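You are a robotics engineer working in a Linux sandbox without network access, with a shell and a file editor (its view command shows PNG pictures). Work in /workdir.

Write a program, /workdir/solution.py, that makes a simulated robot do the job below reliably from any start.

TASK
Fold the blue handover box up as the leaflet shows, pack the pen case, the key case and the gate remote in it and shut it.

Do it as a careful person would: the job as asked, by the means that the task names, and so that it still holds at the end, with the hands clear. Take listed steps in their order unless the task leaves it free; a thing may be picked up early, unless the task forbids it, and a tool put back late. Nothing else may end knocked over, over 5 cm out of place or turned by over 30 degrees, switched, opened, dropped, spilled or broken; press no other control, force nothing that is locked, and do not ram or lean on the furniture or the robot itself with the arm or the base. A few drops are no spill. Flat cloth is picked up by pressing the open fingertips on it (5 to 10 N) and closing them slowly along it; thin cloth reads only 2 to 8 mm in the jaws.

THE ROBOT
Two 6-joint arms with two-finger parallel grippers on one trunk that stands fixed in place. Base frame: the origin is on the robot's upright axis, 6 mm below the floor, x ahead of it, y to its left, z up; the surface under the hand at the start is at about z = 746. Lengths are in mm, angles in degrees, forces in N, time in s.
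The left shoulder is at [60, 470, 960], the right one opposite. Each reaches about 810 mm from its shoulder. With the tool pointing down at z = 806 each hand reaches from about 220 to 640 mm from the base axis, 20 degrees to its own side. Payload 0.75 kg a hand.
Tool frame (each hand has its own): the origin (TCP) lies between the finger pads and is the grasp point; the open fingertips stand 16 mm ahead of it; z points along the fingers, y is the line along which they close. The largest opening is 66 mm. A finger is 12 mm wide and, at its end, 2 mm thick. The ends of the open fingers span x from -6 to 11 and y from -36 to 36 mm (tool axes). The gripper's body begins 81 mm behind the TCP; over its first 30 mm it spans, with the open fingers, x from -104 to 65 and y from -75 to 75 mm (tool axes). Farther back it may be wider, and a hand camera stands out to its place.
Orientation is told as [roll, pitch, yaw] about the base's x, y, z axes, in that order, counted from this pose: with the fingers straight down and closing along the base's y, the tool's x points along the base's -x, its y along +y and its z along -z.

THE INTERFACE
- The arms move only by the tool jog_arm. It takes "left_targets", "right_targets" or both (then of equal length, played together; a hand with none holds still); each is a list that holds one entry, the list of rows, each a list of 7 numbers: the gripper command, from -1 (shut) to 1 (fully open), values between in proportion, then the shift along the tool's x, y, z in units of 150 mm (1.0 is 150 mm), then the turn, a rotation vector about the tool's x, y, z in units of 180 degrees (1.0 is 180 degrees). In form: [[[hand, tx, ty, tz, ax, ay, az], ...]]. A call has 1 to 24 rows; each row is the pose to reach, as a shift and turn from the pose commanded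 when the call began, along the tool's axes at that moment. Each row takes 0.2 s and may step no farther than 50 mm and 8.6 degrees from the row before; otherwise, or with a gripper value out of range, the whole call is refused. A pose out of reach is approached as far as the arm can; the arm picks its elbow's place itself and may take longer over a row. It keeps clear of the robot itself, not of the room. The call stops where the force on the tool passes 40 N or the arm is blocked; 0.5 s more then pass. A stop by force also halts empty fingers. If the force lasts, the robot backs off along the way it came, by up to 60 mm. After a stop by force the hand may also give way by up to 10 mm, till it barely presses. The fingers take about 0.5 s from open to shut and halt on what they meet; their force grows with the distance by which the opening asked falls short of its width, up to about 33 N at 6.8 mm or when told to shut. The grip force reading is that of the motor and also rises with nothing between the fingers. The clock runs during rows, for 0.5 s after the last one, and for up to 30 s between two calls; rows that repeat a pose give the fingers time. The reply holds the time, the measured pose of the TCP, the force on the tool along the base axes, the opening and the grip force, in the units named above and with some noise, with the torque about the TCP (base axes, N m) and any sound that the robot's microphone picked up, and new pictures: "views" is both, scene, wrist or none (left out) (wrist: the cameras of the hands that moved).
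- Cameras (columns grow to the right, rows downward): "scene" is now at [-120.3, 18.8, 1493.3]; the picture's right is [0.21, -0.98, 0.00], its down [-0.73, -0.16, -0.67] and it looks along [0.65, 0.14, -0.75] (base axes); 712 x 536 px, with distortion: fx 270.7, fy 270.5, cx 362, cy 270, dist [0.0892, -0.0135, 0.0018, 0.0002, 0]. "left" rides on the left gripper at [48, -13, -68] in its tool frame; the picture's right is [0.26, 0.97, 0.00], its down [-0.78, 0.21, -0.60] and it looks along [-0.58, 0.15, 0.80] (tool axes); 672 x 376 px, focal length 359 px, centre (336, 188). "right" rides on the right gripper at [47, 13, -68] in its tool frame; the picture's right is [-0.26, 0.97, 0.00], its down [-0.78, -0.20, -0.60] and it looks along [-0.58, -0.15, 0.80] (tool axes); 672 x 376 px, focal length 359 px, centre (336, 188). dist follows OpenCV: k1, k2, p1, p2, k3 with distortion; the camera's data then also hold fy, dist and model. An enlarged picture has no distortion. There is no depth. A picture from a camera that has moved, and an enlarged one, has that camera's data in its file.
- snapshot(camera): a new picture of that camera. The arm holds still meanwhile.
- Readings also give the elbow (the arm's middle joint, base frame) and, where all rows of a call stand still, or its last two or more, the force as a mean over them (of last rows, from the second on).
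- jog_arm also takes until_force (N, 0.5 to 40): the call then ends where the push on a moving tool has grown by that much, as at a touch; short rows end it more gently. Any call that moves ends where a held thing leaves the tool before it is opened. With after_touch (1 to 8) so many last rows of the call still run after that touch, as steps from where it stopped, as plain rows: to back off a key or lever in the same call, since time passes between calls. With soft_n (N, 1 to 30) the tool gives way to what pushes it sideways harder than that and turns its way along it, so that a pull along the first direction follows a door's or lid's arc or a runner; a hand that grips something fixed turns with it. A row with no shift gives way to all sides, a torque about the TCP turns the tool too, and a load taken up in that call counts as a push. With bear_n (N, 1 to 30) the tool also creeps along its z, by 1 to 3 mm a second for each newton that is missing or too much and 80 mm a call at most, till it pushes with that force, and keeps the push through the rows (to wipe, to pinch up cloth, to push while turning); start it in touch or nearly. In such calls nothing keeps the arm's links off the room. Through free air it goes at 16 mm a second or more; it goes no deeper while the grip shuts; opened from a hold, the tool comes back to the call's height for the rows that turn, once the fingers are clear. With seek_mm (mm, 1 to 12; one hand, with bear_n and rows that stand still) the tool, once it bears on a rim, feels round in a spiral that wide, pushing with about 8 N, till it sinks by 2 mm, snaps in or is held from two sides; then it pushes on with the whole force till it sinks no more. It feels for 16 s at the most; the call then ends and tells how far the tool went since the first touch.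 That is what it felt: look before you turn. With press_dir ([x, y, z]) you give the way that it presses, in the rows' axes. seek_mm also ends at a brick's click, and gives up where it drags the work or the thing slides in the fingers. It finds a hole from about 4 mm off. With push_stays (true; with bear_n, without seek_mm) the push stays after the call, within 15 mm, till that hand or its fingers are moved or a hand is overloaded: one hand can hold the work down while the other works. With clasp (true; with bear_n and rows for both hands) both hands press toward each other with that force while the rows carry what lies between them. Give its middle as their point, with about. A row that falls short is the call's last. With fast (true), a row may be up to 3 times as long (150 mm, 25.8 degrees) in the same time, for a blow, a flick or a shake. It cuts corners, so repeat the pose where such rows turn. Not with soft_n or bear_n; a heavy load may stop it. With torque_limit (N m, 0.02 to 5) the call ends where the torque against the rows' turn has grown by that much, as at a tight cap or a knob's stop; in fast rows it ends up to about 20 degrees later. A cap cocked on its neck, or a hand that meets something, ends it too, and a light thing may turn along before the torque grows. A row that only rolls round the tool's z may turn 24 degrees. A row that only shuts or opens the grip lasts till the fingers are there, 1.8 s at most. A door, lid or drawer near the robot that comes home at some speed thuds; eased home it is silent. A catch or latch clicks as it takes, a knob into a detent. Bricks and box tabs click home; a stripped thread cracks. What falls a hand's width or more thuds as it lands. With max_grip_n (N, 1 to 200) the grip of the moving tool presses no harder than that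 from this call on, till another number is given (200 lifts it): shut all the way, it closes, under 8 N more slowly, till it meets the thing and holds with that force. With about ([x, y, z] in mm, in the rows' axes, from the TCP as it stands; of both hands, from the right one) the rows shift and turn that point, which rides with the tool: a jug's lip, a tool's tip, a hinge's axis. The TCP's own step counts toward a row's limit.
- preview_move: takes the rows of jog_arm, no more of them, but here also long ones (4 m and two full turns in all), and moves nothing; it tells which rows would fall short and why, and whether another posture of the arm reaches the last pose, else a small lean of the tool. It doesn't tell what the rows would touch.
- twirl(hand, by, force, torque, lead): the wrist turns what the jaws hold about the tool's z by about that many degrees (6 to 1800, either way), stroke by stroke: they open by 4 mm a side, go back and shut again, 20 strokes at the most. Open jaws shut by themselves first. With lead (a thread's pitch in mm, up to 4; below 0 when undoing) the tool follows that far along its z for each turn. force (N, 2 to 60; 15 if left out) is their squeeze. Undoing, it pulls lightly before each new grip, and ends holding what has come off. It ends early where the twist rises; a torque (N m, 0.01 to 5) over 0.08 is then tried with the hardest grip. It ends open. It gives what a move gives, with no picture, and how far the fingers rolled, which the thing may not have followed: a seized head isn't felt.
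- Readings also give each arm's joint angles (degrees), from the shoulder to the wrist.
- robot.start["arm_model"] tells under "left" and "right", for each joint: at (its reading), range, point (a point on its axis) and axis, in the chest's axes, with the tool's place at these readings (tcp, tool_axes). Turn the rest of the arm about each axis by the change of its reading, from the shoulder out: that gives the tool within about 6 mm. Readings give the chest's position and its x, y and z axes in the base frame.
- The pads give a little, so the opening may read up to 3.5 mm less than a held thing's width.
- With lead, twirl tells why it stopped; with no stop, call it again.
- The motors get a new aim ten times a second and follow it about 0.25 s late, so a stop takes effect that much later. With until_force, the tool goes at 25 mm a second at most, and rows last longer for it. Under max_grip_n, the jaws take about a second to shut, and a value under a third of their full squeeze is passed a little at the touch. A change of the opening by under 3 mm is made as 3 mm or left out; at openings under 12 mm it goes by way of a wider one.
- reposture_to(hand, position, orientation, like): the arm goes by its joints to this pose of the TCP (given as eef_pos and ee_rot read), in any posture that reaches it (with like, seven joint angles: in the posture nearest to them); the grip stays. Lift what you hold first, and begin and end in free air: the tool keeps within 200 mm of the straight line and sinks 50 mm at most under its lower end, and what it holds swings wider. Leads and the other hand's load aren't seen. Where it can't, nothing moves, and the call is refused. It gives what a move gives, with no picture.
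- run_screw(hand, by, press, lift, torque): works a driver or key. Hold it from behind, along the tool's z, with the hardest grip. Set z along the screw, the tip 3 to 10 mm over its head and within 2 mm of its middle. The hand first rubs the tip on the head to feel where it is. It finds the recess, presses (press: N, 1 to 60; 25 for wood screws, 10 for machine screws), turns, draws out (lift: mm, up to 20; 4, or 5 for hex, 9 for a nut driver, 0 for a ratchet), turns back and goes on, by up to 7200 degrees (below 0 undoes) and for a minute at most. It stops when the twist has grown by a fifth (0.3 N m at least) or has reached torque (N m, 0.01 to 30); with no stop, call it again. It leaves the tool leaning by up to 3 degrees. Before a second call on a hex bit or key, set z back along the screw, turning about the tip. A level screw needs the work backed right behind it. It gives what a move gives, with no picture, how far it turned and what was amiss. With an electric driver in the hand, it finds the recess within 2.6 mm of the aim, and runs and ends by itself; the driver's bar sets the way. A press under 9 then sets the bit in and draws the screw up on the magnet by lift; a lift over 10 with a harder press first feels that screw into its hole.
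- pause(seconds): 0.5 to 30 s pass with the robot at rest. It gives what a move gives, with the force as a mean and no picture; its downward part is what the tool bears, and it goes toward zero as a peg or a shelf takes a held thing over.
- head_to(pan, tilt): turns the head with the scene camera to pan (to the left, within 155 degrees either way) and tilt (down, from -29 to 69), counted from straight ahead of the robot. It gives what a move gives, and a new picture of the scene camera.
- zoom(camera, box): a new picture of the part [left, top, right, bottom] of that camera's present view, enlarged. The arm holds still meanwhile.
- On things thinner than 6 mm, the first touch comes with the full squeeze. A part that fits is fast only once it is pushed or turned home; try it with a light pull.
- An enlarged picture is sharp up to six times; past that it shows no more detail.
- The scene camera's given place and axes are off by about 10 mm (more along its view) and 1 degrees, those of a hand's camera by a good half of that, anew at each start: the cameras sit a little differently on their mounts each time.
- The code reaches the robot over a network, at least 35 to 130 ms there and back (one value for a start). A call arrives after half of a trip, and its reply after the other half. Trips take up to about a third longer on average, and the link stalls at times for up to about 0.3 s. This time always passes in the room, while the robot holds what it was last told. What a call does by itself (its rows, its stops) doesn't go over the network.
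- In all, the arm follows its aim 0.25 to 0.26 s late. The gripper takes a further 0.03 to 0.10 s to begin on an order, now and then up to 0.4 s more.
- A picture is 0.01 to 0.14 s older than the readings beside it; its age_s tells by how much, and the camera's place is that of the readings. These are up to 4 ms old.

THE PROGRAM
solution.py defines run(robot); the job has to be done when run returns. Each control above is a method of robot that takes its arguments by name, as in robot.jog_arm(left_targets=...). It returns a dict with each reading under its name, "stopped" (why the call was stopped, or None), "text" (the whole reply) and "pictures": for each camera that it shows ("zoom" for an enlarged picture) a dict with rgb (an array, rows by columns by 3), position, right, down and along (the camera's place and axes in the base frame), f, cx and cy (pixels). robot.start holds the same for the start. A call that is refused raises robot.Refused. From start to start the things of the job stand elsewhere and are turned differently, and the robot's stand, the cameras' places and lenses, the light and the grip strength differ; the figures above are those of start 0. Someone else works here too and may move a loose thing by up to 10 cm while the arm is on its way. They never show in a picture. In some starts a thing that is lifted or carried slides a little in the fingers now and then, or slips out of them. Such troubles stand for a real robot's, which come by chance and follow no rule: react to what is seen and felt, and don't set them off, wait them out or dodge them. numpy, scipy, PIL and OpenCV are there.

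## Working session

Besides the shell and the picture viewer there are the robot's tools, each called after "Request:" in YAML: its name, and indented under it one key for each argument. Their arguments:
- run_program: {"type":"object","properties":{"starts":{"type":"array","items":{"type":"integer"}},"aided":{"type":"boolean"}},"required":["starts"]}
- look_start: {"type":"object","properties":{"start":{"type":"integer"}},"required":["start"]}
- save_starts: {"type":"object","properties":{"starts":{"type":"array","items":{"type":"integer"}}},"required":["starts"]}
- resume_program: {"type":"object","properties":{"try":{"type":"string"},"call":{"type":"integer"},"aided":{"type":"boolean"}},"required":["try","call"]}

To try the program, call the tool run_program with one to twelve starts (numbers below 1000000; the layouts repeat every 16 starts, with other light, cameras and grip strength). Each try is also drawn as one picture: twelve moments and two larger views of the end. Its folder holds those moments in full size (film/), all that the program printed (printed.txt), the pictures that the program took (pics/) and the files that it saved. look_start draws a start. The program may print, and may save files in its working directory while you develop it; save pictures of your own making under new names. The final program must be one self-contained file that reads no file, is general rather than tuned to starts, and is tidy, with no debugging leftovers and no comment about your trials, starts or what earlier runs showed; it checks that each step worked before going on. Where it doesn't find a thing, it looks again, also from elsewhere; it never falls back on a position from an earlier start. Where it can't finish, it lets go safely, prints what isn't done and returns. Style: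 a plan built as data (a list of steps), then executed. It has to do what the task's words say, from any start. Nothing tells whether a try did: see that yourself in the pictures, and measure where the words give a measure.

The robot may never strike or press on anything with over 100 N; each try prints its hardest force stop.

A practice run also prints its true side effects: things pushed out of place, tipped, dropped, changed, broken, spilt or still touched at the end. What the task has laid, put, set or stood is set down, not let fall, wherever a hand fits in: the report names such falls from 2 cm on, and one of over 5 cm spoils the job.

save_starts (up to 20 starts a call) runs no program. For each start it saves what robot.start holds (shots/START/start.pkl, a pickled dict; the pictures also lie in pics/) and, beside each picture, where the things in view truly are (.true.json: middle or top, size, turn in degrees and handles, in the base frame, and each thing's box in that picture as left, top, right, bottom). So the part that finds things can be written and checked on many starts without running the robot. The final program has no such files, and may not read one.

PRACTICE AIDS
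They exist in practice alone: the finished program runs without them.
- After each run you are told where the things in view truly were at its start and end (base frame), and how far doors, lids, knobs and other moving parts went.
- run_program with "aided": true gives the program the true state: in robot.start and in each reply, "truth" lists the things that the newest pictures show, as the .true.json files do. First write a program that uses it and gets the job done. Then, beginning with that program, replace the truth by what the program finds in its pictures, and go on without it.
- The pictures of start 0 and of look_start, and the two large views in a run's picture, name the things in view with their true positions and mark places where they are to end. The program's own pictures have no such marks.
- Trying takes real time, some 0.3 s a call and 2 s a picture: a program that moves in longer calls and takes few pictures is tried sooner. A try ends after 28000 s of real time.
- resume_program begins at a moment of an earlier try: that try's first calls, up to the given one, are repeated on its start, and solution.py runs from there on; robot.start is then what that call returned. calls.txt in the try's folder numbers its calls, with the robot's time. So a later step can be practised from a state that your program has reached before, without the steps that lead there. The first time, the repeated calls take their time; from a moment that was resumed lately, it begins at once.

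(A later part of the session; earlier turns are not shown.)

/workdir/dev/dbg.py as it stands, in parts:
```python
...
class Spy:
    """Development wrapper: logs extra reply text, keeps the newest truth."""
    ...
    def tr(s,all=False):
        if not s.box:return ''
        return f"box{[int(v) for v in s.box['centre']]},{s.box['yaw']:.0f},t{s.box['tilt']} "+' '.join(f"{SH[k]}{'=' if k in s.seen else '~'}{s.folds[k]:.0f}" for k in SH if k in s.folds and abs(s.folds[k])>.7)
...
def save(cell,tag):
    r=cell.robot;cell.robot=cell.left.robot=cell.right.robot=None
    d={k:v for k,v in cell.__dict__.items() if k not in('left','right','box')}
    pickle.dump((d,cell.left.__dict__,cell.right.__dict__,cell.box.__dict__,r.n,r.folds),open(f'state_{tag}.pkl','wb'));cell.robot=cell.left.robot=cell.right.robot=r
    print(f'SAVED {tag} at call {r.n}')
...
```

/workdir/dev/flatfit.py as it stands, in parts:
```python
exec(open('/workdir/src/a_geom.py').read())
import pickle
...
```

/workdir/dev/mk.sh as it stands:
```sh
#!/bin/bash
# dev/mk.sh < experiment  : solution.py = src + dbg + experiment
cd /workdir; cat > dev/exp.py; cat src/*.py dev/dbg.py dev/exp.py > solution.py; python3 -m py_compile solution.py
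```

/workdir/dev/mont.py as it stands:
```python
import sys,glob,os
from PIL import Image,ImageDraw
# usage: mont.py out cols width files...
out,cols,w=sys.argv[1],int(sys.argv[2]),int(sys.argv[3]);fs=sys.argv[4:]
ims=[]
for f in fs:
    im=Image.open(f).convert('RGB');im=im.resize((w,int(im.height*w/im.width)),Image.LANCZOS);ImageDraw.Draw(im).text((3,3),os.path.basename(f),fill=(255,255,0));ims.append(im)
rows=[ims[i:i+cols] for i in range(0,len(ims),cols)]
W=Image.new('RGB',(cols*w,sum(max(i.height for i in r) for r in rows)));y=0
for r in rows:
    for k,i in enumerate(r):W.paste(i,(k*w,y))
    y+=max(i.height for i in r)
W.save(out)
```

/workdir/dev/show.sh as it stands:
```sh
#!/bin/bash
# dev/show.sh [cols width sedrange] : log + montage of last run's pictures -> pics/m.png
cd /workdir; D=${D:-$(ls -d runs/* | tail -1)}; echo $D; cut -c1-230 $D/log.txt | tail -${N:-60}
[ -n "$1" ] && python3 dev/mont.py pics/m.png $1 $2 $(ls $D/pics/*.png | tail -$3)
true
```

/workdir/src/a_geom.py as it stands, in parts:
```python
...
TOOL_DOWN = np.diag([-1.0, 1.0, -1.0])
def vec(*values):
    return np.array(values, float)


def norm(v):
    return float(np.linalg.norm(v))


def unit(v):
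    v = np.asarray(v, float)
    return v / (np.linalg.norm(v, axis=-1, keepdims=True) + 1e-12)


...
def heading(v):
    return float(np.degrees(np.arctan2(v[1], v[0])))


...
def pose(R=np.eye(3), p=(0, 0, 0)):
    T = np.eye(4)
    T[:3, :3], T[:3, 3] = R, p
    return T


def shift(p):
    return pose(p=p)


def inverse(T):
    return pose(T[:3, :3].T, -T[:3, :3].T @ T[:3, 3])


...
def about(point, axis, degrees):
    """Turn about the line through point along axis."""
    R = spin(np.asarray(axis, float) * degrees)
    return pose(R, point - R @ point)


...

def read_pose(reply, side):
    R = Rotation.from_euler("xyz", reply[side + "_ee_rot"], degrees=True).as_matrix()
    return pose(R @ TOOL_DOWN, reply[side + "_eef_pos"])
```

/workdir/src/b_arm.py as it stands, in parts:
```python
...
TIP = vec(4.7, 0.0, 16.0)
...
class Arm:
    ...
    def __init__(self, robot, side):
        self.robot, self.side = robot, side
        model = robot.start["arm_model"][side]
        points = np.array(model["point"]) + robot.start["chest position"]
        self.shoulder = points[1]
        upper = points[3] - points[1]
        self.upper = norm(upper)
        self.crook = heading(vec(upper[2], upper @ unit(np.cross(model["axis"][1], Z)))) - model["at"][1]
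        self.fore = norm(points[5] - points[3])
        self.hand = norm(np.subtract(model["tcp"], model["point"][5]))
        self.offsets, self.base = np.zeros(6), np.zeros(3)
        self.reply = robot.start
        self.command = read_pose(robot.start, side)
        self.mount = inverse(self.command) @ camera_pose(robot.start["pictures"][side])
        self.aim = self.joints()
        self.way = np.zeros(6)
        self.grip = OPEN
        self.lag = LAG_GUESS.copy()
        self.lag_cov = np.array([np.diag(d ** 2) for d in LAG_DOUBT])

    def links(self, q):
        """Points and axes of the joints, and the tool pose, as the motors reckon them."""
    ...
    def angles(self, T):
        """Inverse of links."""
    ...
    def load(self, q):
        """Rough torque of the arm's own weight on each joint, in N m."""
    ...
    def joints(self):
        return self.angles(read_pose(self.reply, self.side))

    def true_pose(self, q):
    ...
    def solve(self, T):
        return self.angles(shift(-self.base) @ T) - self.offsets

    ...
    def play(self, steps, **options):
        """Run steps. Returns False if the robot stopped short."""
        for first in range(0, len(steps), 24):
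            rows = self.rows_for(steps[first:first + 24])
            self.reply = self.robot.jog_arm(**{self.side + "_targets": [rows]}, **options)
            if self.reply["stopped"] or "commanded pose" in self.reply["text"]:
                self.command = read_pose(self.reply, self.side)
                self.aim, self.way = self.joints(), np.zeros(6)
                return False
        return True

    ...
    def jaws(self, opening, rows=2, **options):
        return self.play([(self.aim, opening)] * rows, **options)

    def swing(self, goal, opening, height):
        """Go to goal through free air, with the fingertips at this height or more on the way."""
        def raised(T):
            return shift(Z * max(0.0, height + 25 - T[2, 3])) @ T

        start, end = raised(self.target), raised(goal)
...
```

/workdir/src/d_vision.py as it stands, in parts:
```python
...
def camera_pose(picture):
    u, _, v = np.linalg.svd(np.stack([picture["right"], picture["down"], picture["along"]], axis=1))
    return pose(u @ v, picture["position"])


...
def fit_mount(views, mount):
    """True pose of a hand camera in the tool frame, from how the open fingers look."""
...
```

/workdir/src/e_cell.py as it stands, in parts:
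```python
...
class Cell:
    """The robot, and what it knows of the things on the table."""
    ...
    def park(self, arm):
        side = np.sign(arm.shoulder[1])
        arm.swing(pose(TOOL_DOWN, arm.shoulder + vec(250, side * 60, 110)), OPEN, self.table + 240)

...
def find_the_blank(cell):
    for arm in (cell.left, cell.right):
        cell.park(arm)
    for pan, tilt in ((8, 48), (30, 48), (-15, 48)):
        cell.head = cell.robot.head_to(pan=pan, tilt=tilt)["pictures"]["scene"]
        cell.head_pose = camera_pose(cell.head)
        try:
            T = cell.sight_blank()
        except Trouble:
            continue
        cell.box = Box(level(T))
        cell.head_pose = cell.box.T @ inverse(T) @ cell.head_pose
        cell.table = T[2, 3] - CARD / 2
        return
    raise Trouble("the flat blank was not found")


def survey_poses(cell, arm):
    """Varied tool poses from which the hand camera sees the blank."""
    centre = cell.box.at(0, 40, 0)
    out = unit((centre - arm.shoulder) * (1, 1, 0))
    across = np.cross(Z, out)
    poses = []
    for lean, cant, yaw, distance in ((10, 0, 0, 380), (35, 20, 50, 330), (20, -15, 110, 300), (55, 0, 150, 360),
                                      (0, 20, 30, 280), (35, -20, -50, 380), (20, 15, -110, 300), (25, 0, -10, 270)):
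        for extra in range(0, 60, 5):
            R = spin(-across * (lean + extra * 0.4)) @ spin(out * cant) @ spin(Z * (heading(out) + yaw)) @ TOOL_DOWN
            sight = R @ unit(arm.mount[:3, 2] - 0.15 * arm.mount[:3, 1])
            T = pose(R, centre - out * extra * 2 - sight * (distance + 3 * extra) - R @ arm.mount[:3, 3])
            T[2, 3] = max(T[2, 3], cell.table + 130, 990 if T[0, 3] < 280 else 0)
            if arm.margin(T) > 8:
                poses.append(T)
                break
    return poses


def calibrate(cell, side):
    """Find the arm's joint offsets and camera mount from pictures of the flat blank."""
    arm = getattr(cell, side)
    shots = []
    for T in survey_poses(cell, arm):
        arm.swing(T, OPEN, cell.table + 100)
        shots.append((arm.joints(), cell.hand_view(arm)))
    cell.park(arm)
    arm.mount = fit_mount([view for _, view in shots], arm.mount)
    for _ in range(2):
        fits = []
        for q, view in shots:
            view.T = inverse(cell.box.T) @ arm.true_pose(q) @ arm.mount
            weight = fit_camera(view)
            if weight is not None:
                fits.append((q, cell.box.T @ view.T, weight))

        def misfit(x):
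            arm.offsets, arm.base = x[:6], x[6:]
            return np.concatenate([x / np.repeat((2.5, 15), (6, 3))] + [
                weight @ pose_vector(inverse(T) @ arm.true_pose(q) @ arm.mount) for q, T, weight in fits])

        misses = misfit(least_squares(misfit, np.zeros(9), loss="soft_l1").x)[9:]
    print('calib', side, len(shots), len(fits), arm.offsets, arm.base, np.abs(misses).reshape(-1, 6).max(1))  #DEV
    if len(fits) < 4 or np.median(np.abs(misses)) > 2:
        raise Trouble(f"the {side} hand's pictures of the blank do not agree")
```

View /workdir/pics/m.png

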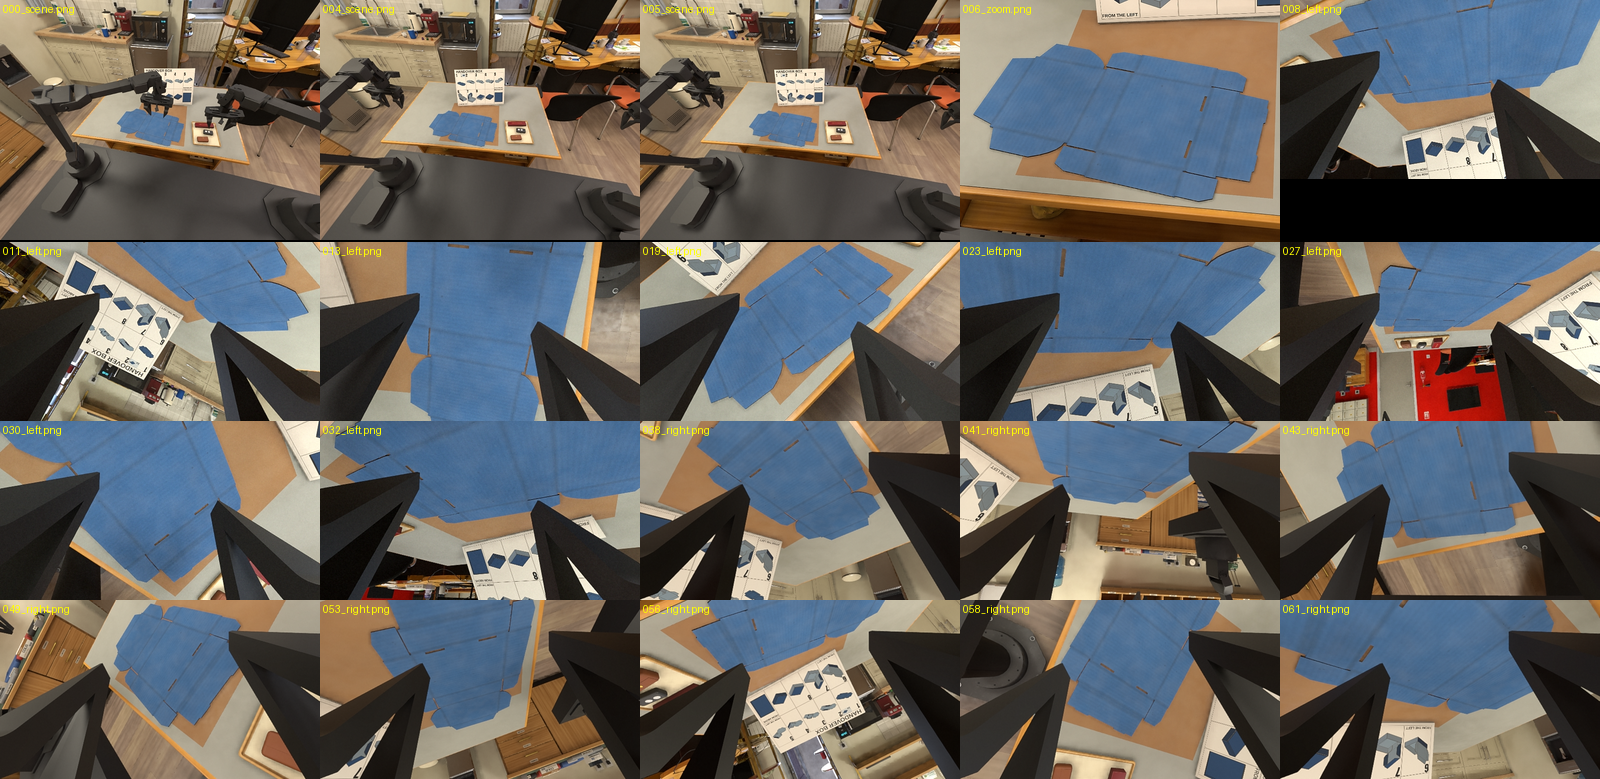

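```bash
cd /workdir; python3 - <<'E'
def sub(f,a,b):
    s=open(f).read();assert a in s,a;open(f,'w').write(s.replace(a,b))
sub('src/b_arm.py',"""            return shift(Z * max(0.0, height + 25 - T[2, 3])) @ T
""","""            T = shift(Z * max(0.0, height + 25 - T[2, 3])) @ T
            reach = T[:3, 3] - T[:3, 2] * self.hand - self.shoulder
            return shift(-unit(reach * (1, 1, 0)) * 1.1 * max(0.0, norm(reach) - self.upper - self.fore + 6)) @ T
""")
sub('src/e_cell.py',"""    arm.mount = fit_mount([view for _, view in shots], arm.mount)""","""    arm.mount = mount = fit_mount([view for _, view in shots], arm.mount)""")
sub('src/e_cell.py',"""            arm.offsets, arm.base = x[:6], x[6:]
            return np.concatenate([x / np.repeat((2.5, 15), (6, 3))] + [""","""            arm.offsets, arm.base, arm.mount = x[:6], x[6:9], about(TIP, x[9:], 1) @ mount
            return np.concatenate([x / np.repeat((2.5, 15, 0.2), (6, 3, 3))] + [""")
sub('src/e_cell.py',"np.zeros(9), loss=\"soft_l1\").x)[9:]","np.zeros(12), loss=\"soft_l1\").x)[12:]")
sub('src/e_cell.py',"    print('calib'","    pickle.dump((fits,mount),open(f'cal_{side}.pkl','wb'))  #DEV\n    print('calib'")
sub('src/e_cell.py',"((10, 0, 0, 380), (35, 20, 50, 330), (20, -15, 110, 300), (55, 0, 150, 360),\n                                      (0, 20, 30, 280), (35, -20, -50, 380), (20, 15, -110, 300), (25, 0, -10, 270)):","((0, 0, 0, 380), (20, 20, 60, 330), (50, -15, 130, 340), (20, -20, 90, 300),\n                                      (-10, 15, 10, 290), (15, -15, -60, 380), (35, 15, -110, 300)):")
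E
bash dev/mk.sh <<'E'
def run(robot):
    robot=Spy(robot);cell=Cell(robot)
    find_the_blank(cell);print(cell.box.T[:3,3],heading(cell.box.T[:3,0]),robot.tr())
    for s in('left','right'):
        calibrate(cell,s)
    save(cell,'cal')
    a=cell.left;D=[];a.lag[:]=0;a.learn_lag=lambda:0
    np.set_printoptions(precision=2)
    for p in ((330,350,830),(480,130,830)):
        a.swing(pose(TOOL_DOWN,p),66,830)
        for n in (6,2):
          for s in (1,-1):
            q=a.aim;a.play([(q+s*vec(1,1,-1,1,1,1)*2.5*k/n,66) for k in range(1,n+1)]);e=a.angles(a.command)-a.joints()
            a.jaws(66);print(n,a.way,e,a.angles(a.command)-a.joints(),a.load(a.aim))
        r=a.command;a.reply=robot.reposture_to(hand='left',position=r[:3,3].tolist(),orientation=Rotation.from_matrix(r[:3,:3]@TOOL_DOWN).as_euler('xyz',degrees=True).tolist())
        for s in (1,-1):
            n=6;q=a.aim;a.play([(q+s*vec(1,1,-1,1,1,1)*2.5*k/n,66) for k in range(1,n+1)]);print('rep',a.angles(a.command)-a.joints())
    q=a.aim
    for k in list(range(1,13)):
        a.play([(q+vec(1,1,-1,1,1,1)*.2*k,66)]);print(k,a.joints()-q)
E
```

```text
(no output)
```

Request:
run_program:
  starts: [0]
  aided: true

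```text
start 0: the program ran to its end; ended at 132 s after 74 calls; force stops 0; side effects: none; picture: runs/009_start0/film.png
truly, at the start (base frame, mm): blue handover box middle [463.0, 194.0, 748.0], turned -6.0 degrees; pen case middle [538.0, -149.0, 761.0], turned -81.0 degrees; blue handover box inside top [464.0, 196.0, 749.0], turned -6.0 degrees; key case middle [408.0, -139.0, 761.0], turned -78.0 degrees; gate remote middle [477.0, -176.0, 760.0], turned -90.0 degrees; blue handover box left front ear middle [333.0, 103.0, 748.0], turned to -0.0 degrees (shut 90.0, open 0.0); blue handover box left side middle [344.0, 207.0, 748.0], turned to 0.0 degrees (shut 90.0, open 0.0); handover goods tray middle [475.0, -156.0, 751.0], turned -83.0 degrees; blue handover box front wall middle [452.0, 90.0, 748.0], turned to -0.0 degrees (shut 90.0, open 0.0); blue handover box wall top middle [449.0, 61.0, 748.0], turned to -0.0 degrees (shut 90.0, open 0.0); blue handover box left back ear middle [356.0, 311.0, 748.0], turned to 0.0 degrees (shut 90.0, open 0.0); blue handover box inner wall middle [446.0, 33.0, 748.0], turned to -0.0 degrees (shut 90.0, open 0.0); blue handover box back wall middle [475.0, 298.0, 748.0], turned to -0.0 degrees (shut 90.0, open 0.0); blue handover box right front ear middle [571.0, 77.0, 748.0], turned to -0.0 degrees (shut 90.0, open 0.0); blue handover box right side middle [582.0, 181.0, 748.0], turned to 0.0 degrees (shut 90.0, open 0.0); blue handover box left lid wing middle [377.0, 412.0, 748.0], turned to 0.0 degrees (shut 90.0, open 0.0)
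truly, at the end (base frame, mm): blue handover box middle [463.0, 194.0, 748.0], turned -6.0 degrees; pen case middle [538.0, -149.0, 761.0], turned -81.0 degrees; blue handover box inside top [464.0, 196.0, 749.0], turned -6.0 degrees; key case middle [408.0, -139.0, 761.0], turned -78.0 degrees; gate remote middle [477.0, -176.0, 760.0], turned -90.0 degrees; blue handover box right side middle [582.0, 181.0, 748.0], turned to 0.0 degrees (shut 90.0, open 0.0); blue handover box front wall middle [452.0, 90.0, 748.0], turned to -0.0 degrees (shut 90.0, open 0.0); blue handover box right front ear middle [571.0, 77.0, 748.0], turned to -0.0 degrees (shut 90.0, open 0.0); blue handover box wall top middle [449.0, 61.0, 748.0], turned to -0.0 degrees (shut 90.0, open 0.0); blue handover box back wall middle [475.0, 298.0, 748.0], turned to -0.0 degrees (shut 90.0, open 0.0); blue handover box inner wall middle [446.0, 33.0, 748.0], turned to -0.0 degrees (shut 90.0, open 0.0); blue handover box right back ear middle [594.0, 285.0, 748.0], turned to 0.0 degrees (shut 90.0, open 0.0); blue handover box left side middle [344.0, 207.0, 748.0], turned to 0.0 degrees (shut 90.0, open 0.0); blue handover box left front ear middle [333.0, 103.0, 748.0], turned to -0.0 degrees (shut 90.0, open 0.0); blue handover box left back ear middle [356.0, 311.0, 748.0], turned to 0.0 degrees (shut 90.0, open 0.0); blue handover box lid middle [486.0, 397.0, 748.0], turned to 0.0 degrees (shut 90.0, open 0.0)
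truly, parts that move: blue handover box left front ear turns from 90 (shut) to 0 (open) degrees: -0 at the start, -0 to -0 on the way, -0 at the end; blue handover box left side turns from 90 (shut) to 0 (open) degrees: 0 at the start, 0 to 0 on the way, 0 at the end; blue handover box front wall turns from 90 (shut) to 0 (open) degrees: -0 at the start, -0 to -0 on the way, -0 at the end; blue handover box wall top turns from 90 (shut) to 0 (open) degrees: -0 at the start, -0 to -0 on the way, -0 at the end; blue handover box left back ear turns from 90 (shut) to 0 (open) degrees: 0 at the start, 0 to 0 on the way, 0 at the end; blue handover box inner wall turns from 90 (shut) to 0 (open) degrees: -0 at the start, -0 to -0 on the way, -0 at the end; blue handover box back wall turns from 90 (shut) to 0 (open) degrees: -0 at the start, -0 to -0 on the way, -0 at the end; blue handover box right front ear turns from 90 (shut) to 0 (open) degrees: -0 at the start, -0 to -0 on the way, -0 at the end
```

```bash
cd /workdir; dev/show.sh
```

```text
runs/009_start0
[458.6 181.2 754.8] -6.54872158850185 box[463, 194, 748],-6,t0 
calib left 7 7 [-0.7 -0.2  0.2  1.3 -0.4  0.8] [ -3.6 -12.5   6.3] [1.8 1.6 1.4 1.6 2.  2.5 2.5]
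calib right 7 7 [-1.   0.1 -0.1  1.6  1.5 -1.8] [-6.1 -9.6  7.4] [0.9 2.  1.5 1.1 1.5 1.3 2.5]
SAVED cal at call 38
6 [ 1.  1. -1.  1.  1.  1.] [ 0.05  0.39 -0.32  1.38  0.26 -0.91] [ 0.05  0.38 -0.3   1.37  0.25 -0.92] [ 0.    4.52  2.32 -0.02  0.02  0.  ]
6 [-1. -1.  1. -1. -1. -1.] [ 0.05 -0.6   0.24  0.56  0.12 -0.66] [ 0.05 -0.64  0.29  0.62  0.01 -0.61] [ 0.    4.29  2.34 -0.01  0.05 -0.  ]
2 [ 1.  1. -1.  1.  1.  1.] [ 0.39  0.25 -0.25  1.14  0.26 -0.2 ] [ 0.37  0.23 -0.21  1.14  0.25 -0.23] [ 0.    4.52  2.32 -0.02  0.02  0.  ]
2 [-1. -1.  1. -1. -1. -1.] [-0.05 -0.72  0.35  0.87 -0.12 -0.8 ] [ 0.   -0.71  0.31  0.82  0.01 -0.61] [ 0.    4.29  2.34 -0.01  0.05 -0.  ]
rep [ 0.18 -0.35 -0.25  0.28 -0.19  0.18]
rep [-0.09 -1.18  0.17 -0.18 -0.4  -0.26]
6 [ 1.  1. -1.  1.  1.  1.] [ 0.19 -0.13 -1.28 -0.    0.57  0.34] [ 0.08 -0.28 -1.09  0.03  0.46 -0.09] [ 0.    8.5   3.29 -0.04  0.01  0.  ]
6 [-1. -1.  1. -1. -1. -1.] [-0.02 -2.07 -0.08 -0.39 -0.3  -0.08] [-0.02 -2.07 -0.08 -0.39 -0.3  -0.08] [ 0.    8.39  3.31 -0.02  0.04 -0.  ]
2 [ 1.  1. -1.  1.  1.  1.] [-0.18 -0.62 -0.36  0.34  0.02  0.04] [-0.2  -0.74 -0.17  0.32 -0.19  0.02] [ 0.    8.5   3.29 -0.04  0.01  0.  ]
2 [-1. -1.  1. -1. -1. -1.] [ 0.01 -2.12 -0.13 -0.09 -0.23 -0.16] [ 0.   -2.08 -0.25 -0.09 -0.15 -0.17] [ 0.    8.39  3.31 -0.02  0.04 -0.  ]
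rep [ 0.18  0.02 -1.4   0.01  0.54  0.53]
rep [-0.03 -2.39  0.42 -0.21 -0.72 -0.35]
1 [ 0.03  2.43 -0.41  0.21  0.66  0.36]
2 [ 0.46  2.34 -0.09  0.2   0.3   0.59]
3 [ 0.48  2.4  -0.24  0.38  0.51  0.65]
4 [ 0.75  2.43 -0.25  0.47  0.56  0.79]
5 [ 0.92  2.47 -0.37  0.64  0.76  0.8 ]
6 [ 1.07  2.4  -0.33  0.91  0.83  1.35]
7 [ 1.35  2.38 -0.3   0.92  0.83  1.44]
8 [ 1.36  2.43 -0.88  1.61  1.34  1.4 ]
9 [ 1.58  2.39 -1.1   1.84  1.65  1.34]
10 [ 1.81  2.41 -1.17  1.86  1.69  1.57]
11 [ 2.03  2.76 -1.72  2.32  2.19  2.04]
12 [ 2.37  2.91 -1.98  2.27  2.37  2.31]
```

```bash
cd /workdir; cat > dev/sub.py <<'E'
def sub(f,a,b):
    f='/workdir/src/'+f;s=open(f).read();assert s.count(a)==1,(s.count(a),a);open(f,'w').write(s.replace(a,b))
E
python3 - <<'E'
exec(open('/workdir/dev/sub.py').read())
sub('b_arm.py',"""        self.command = read_pose(robot.start, side)
        self.mount = inverse(self.command) @ camera_pose(robot.start["pictures"][side])
""","""        self.command = pose(squared(np.transpose(model["tool_axes"])), np.add(model["tcp"], robot.start["chest position"]))
        self.mount = inverse(self.command) @ camera_pose(robot.start["pictures"][side])
        self.signs = np.sign((self.links(self.angles(self.command))[1] * np.delete(model["axis"], 2, axis=0)).sum(1))
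""")
sub('b_arm.py',"""        return self.angles(read_pose(self.reply, self.side))
""","""        \"\"\"The joint readings, made finer by the reading of the tool's place.\"\"\"
        q = self.signs * np.delete(self.reply[self.side + "_joint angles"], 2)
        points, axes, T = self.links(q)
        J = np.radians(np.cross(axes, T[:3, 3] - points))
        return q + J @ np.linalg.solve(J.T @ J + 6 * np.eye(3), self.reply[self.side + "_eef_pos"] - T[:3, 3])

    def reposture(self, T):
        \"\"\"Go to a pose by the joints; afterwards the commanded pose is known exactly.\"\"\"
        turn = Rotation.from_matrix(T[:3, :3] @ TOOL_DOWN).as_euler("xyz", degrees=True)
        self.reply = self.robot.reposture_to(hand=self.side, position=T[:3, 3].tolist(), orientation=turn.tolist())
        self.command, self.aim, self.way = T, self.joints(), np.zeros(6)
""")
sub('b_arm.py',"""                self.command = read_pose(self.reply, self.side)
                self.aim, self.way = self.joints(), np.zeros(6)
""","""                self.aim, self.way = self.joints(), np.zeros(6)
                self.command = self.links(self.aim)[2]
""")
sub('a_geom.py','''def read_pose(reply, side):
    R = Rotation.from_euler("xyz", reply[side + "_ee_rot"], degrees=True).as_matrix()
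    return pose(R @ TOOL_DOWN, reply[side + "_eef_pos"])
''','''def squared(axes):
    """The rotation matrix nearest to rounded axes."""
    u, _, v = np.linalg.svd(axes)
    return u @ v
''')
sub('d_vision.py','''    u, _, v = np.linalg.svd(np.stack([picture["right"], picture["down"], picture["along"]], axis=1))
    return pose(u @ v, picture["position"])
''','''    return pose(squared(np.stack([picture["right"], picture["down"], picture["along"]], axis=1)), picture["position"])
''')
sub('e_cell.py',"""    for arm in (cell.left, cell.right):
        cell.park(arm)
""","""    for arm in (cell.left, cell.right):
        arm.reposture(shift(Z * 15) @ arm.command)
        cell.park(arm)
""")
s=open('/workdir/dev/exp.py').read()
s=s.replace("for n in (6,2):","for n in (6,1):").replace("        r=a.command;a.reply=robot.reposture_to(hand='left',position=r[:3,3].tolist(),orientation=Rotation.from_matrix(r[:3,:3]@TOOL_DOWN).as_euler('xyz',degrees=True).tolist())","        a.reposture(a.command)").replace("a=cell.left;","a=cell.left;print((a.lag*100).T,(cell.right.lag*100).T);")
open('/tmp/e.py','w').write(s)
E
bash dev/mk.sh < /tmp/e.py
```

```text
(no output)
```

Request:
run_program:
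  starts: [0]
  aided: true

```text
start 0: the program ran to its end; ended at 132 s after 76 calls; force stops 0; side effects: none; picture: runs/010_start0/film.png
truly, at the start (base frame, mm): blue handover box middle [463.0, 194.0, 748.0], turned -6.0 degrees; pen case middle [538.0, -149.0, 761.0], turned -81.0 degrees; blue handover box inside top [464.0, 196.0, 749.0], turned -6.0 degrees; key case middle [408.0, -139.0, 761.0], turned -78.0 degrees; gate remote middle [477.0, -176.0, 760.0], turned -90.0 degrees; blue handover box left front ear middle [333.0, 103.0, 748.0], turned to -0.0 degrees (shut 90.0, open 0.0); blue handover box left side middle [344.0, 207.0, 748.0], turned to 0.0 degrees (shut 90.0, open 0.0); handover goods tray middle [475.0, -156.0, 751.0], turned -83.0 degrees; blue handover box front wall middle [452.0, 90.0, 748.0], turned to -0.0 degrees (shut 90.0, open 0.0); blue handover box wall top middle [449.0, 61.0, 748.0], turned to -0.0 degrees (shut 90.0, open 0.0); blue handover box left back ear middle [356.0, 311.0, 748.0], turned to 0.0 degrees (shut 90.0, open 0.0); blue handover box inner wall middle [446.0, 33.0, 748.0], turned to -0.0 degrees (shut 90.0, open 0.0); blue handover box back wall middle [475.0, 298.0, 748.0], turned to -0.0 degrees (shut 90.0, open 0.0); blue handover box right front ear middle [571.0, 77.0, 748.0], turned to -0.0 degrees (shut 90.0, open 0.0); blue handover box right side middle [582.0, 181.0, 748.0], turned to 0.0 degrees (shut 90.0, open 0.0); blue handover box left lid wing middle [377.0, 412.0, 748.0], turned to 0.0 degrees (shut 90.0, open 0.0)
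truly, at the end (base frame, mm): blue handover box middle [463.0, 194.0, 748.0], turned -6.0 degrees; pen case middle [538.0, -149.0, 761.0], turned -81.0 degrees; blue handover box inside top [464.0, 196.0, 749.0], turned -6.0 degrees; key case middle [408.0, -139.0, 761.0], turned -78.0 degrees; gate remote middle [477.0, -176.0, 760.0], turned -90.0 degrees; blue handover box front wall middle [452.0, 90.0, 748.0], turned to -0.0 degrees (shut 90.0, open 0.0); blue handover box right side middle [582.0, 181.0, 748.0], turned to 0.0 degrees (shut 90.0, open 0.0); blue handover box wall top middle [449.0, 61.0, 748.0], turned to -0.0 degrees (shut 90.0, open 0.0); blue handover box right front ear middle [571.0, 77.0, 748.0], turned to -0.0 degrees (shut 90.0, open 0.0); blue handover box back wall middle [475.0, 298.0, 748.0], turned to -0.0 degrees (shut 90.0, open 0.0); blue handover box inner wall middle [446.0, 33.0, 748.0], turned to -0.0 degrees (shut 90.0, open 0.0); blue handover box left side middle [344.0, 207.0, 748.0], turned to 0.0 degrees (shut 90.0, open 0.0); blue handover box right back ear middle [594.0, 285.0, 748.0], turned to 0.0 degrees (shut 90.0, open 0.0); blue handover box left front ear middle [333.0, 103.0, 748.0], turned to -0.0 degrees (shut 90.0, open 0.0); blue handover box left back ear middle [356.0, 311.0, 748.0], turned to 0.0 degrees (shut 90.0, open 0.0); blue handover box lid middle [486.0, 397.0, 748.0], turned to 0.0 degrees (shut 90.0, open 0.0)
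truly, parts that move: blue handover box left front ear turns from 90 (shut) to 0 (open) degrees: -0 at the start, -0 to -0 on the way, -0 at the end; blue handover box left side turns from 90 (shut) to 0 (open) degrees: 0 at the start, 0 to 0 on the way, 0 at the end; blue handover box front wall turns from 90 (shut) to 0 (open) degrees: -0 at the start, -0 to -0 on the way, -0 at the end; blue handover box wall top turns from 90 (shut) to 0 (open) degrees: -0 at the start, -0 to -0 on the way, -0 at the end; blue handover box left back ear turns from 90 (shut) to 0 (open) degrees: 0 at the start, 0 to 0 on the way, 0 at the end; blue handover box inner wall turns from 90 (shut) to 0 (open) degrees: -0 at the start, -0 to -0 on the way, -0 at the end; blue handover box back wall turns from 90 (shut) to 0 (open) degrees: -0 at the start, -0 to -0 on the way, -0 at the end; blue handover box right front ear turns from 90 (shut) to 0 (open) degrees: -0 at the start, -0 to -0 on the way, -0 at the end
```

```bash
cd /workdir; dev/show.sh
```

```text
runs/010_start0
[458.5 181.2 754.7] -6.551687044788739 box[463, 194, 748],-6,t0 
calib left 7 7 [-0.7 -0.2  0.2  1.3 -0.4  0.8] [ -3.7 -12.7   6.6] [0.9 1.3 1.9 1.4 1.8 2.  3. ]
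calib right 7 7 [-1.1  0.1 -0.2  1.6  1.5 -1.8] [-6.6 -9.4  7. ] [1.4 1.6 1.6 1.2 1.9 2.1 2.2]
SAVED cal at call 40
[[  0.  -15.6 -15.6 -50.7  34.1  -0. ]
 [ 20.7  31.5  36.   24.2  11.5  31.3]
 [  0.    6.1   2.1   1.3  -1.7  -0. ]] [[   0.   -14.1  -17.4  -50.4 -112.2    0. ]
 [  -6.9   33.8   33.9   17.6   30.7   14.3]
 [   0.     5.7    7.6    3.7   11.9   -0. ]]
6 [ 1.  1. -1.  1.  1.  1.] [ 0.2  -0.15 -0.52  0.06  0.16  0.3 ] [ 0.17 -0.14 -0.52  0.05  0.15  0.3 ] [ 0.    4.52  2.32 -0.02  0.02  0.  ]
6 [-1. -1.  1. -1. -1. -1.] [-0.18 -1.48  0.09 -0.13 -0.12 -0.3 ] [-0.2  -1.47  0.1  -0.04 -0.12 -0.3 ] [ 0.    4.3   2.34 -0.01  0.05 -0.  ]
1 [0. 0. 0. 0. 0. 0.] [ 0.11 -0.37 -0.72  0.47  0.47  0.  ] [ 0.12 -0.44 -0.57  0.38  0.29  0.  ] [ 0.    4.52  2.32 -0.02  0.02  0.  ]
1 [-1. -1.  1. -1. -1. -1.] [ 0.22 -1.46  0.24 -0.13 -0.3  -0.1 ] [ 0.22 -1.34  0.11 -0.02 -0.13  0.  ] [ 0.    4.3   2.34 -0.01  0.05 -0.  ]
rep [ 0.27 -0.25 -0.54  0.18  0.35  0.  ]
rep [-0.04 -1.38  0.31 -0.12 -0.5  -0.2 ]
6 [ 1.  1. -1.  1.  1.  1.] [ 0.14 -0.22 -1.12  0.07  0.54  0.03] [ 0.13 -0.23 -1.11  0.07  0.55  0.03] [ 0.    8.5   3.29 -0.04  0.01  0.  ]
6 [-1. -1.  1. -1. -1. -1.] [-0.12 -2.32  0.19 -0.15 -0.45 -0.17] [-0.12 -2.32  0.19 -0.15 -0.45 -0.17] [ 0.    8.38  3.32 -0.02  0.04 -0.  ]
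1 [0. 0. 0. 0. 0. 0.] [-0.16 -0.38 -0.7   0.07  0.18  0.03] [-0.14 -0.5  -0.53  0.08  0.07 -0.07] [ 0.    8.5   3.29 -0.04  0.01  0.  ]
1 [-1. -1.  1. -1. -1. -1.] [ 0.21 -1.92 -0.29 -0.14 -0.24 -0.47] [ 0.2  -1.91 -0.39 -0.04 -0.24 -0.17] [ 0.    8.38  3.32 -0.02  0.04 -0.  ]
rep [ 0.12 -0.23 -0.93  0.21  0.18  0.1 ]
rep [-0.03 -2.31  0.19 -0.11 -0.4   0.  ]
1 [ 0.06  2.29 -0.11  0.02  0.39  0.  ]
2 [ 0.41  2.26 -0.09  0.    0.43  0.3 ]
3 [ 0.56  2.29 -0.13  0.32  0.68  0.8 ]
4 [ 0.76  2.3  -0.1   0.32  0.7   0.9 ]
5 [ 0.94  2.29 -0.31  0.61  0.9   1.  ]
6 [ 1.13  2.29 -0.48  0.71  0.92  1.1 ]
7 [ 1.2   2.28 -0.46  1.3   1.04  1.4 ]
8 [ 1.42  2.31 -0.53  1.41  1.05  1.6 ]
9 [ 1.72  2.32 -1.17  1.61  1.61  1.6 ]
10 [ 1.86  2.29 -1.13  1.62  1.66  1.8 ]
11 [ 2.08  2.87 -1.98  1.99  2.44  2.4 ]
12 [ 2.34  2.88 -1.98  2.12  2.23  2.4 ]
```

```bash
cd /workdir && ls -la . src dev runs && wc -l src/*.py
```

```text
.:
total 76
drwxr-xr-x  9 agent agent  4096 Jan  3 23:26 .
drwxr-xr-x 22 root  root   4096 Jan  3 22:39 ..
drwxr-xr-x  2 agent agent  4096 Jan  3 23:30 __pycache__
drwxr-xr-x  3 agent agent  4096 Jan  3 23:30 dev
drwxr-xr-x  2 agent agent  4096 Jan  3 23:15 pics
drwxr-xr-x 13 agent agent  4096 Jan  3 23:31 runs
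drwxr-xr-x 18 agent agent  4096 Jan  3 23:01 shots
-rw-r--r--  1 agent agent 34128 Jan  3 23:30 solution.py
drwxr-xr-x  2 agent agent  4096 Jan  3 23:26 src
drwxr-xr-x  3 agent agent  4096 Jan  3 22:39 start0

dev:
total 64
drwxr-xr-x 3 agent agent 4096 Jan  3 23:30 .
drwxr-xr-x 9 agent agent 4096 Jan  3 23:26 ..
-rw-r--r-- 1 agent agent  672 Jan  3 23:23 V.npy
drwxr-xr-x 2 agent agent 4096 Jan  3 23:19 __pycache__
-rw-r--r-- 1 agent agent 3248 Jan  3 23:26 dbg.py
-rw-r--r-- 1 agent agent  998 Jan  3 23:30 exp.py
-rw-r--r-- 1 agent agent 3491 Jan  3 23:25 fingerfit.py
-rw-r--r-- 1 agent agent 4089 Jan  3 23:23 flatfit.py
-rw-r--r-- 1 agent agent 2479 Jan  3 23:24 kinfit.py
-rw-r--r-- 1 agent agent 3391 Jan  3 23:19 lib0.py
-rw-r--r-- 1 agent agent 1168 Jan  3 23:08 maps.py
-rwxr-xr-x 1 agent agent  192 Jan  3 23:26 mk.sh
-rw-r--r-- 1 agent agent  597 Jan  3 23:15 mont.py
-rw-r--r-- 1 agent agent  881 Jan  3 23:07 rect.py
-rwxr-xr-x 1 agent agent  286 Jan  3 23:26 show.sh
-rw-r--r-- 1 agent agent  127 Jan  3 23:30 sub.py

runs:
total 52
drwxr-xr-x 13 agent agent 4096 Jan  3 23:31 .
drwxr-xr-x  9 agent agent 4096 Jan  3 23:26 ..
drwxr-xr-x  4 agent agent 4096 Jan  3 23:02 002_start0
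drwxr-xr-x  4 agent agent 4096 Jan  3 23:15 003_start0
drwxr-xr-x  4 agent agent 4096 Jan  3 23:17 004_start7
drwxr-xr-x  4 agent agent 4096 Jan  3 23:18 005_start7
drwxr-xr-x  4 agent agent 4096 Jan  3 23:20 006_start0
drwxr-xr-x  4 agent agent 4096 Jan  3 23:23 007_start0
drwxr-xr-x  4 agent agent 4096 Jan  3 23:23 007_start5
drwxr-xr-x  4 agent agent 4096 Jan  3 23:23 007_start6
drwxr-xr-x  4 agent agent 4096 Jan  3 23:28 008_start0
drwxr-xr-x  4 agent agent 4096 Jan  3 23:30 009_start0
drwxr-xr-x  4 agent agent 4096 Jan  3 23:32 010_start0

src:
total 48
drwxr-xr-x 2 agent agent  4096 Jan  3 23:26 .
drwxr-xr-x 9 agent agent  4096 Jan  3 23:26 ..
-rw-r--r-- 1 agent agent  2119 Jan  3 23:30 a_geom.py
-rw-r--r-- 1 agent agent 10139 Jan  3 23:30 b_arm.py
-rw-r--r-- 1 agent agent  5076 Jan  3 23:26 c_box.py
-rw-r--r-- 1 agent agent  7457 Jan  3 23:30 d_vision.py
-rw-r--r-- 1 agent agent  5091 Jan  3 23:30 e_cell.py
   97 src/a_geom.py
  206 src/b_arm.py
  116 src/c_box.py
  147 src/d_vision.py
  121 src/e_cell.py
  687 total
```

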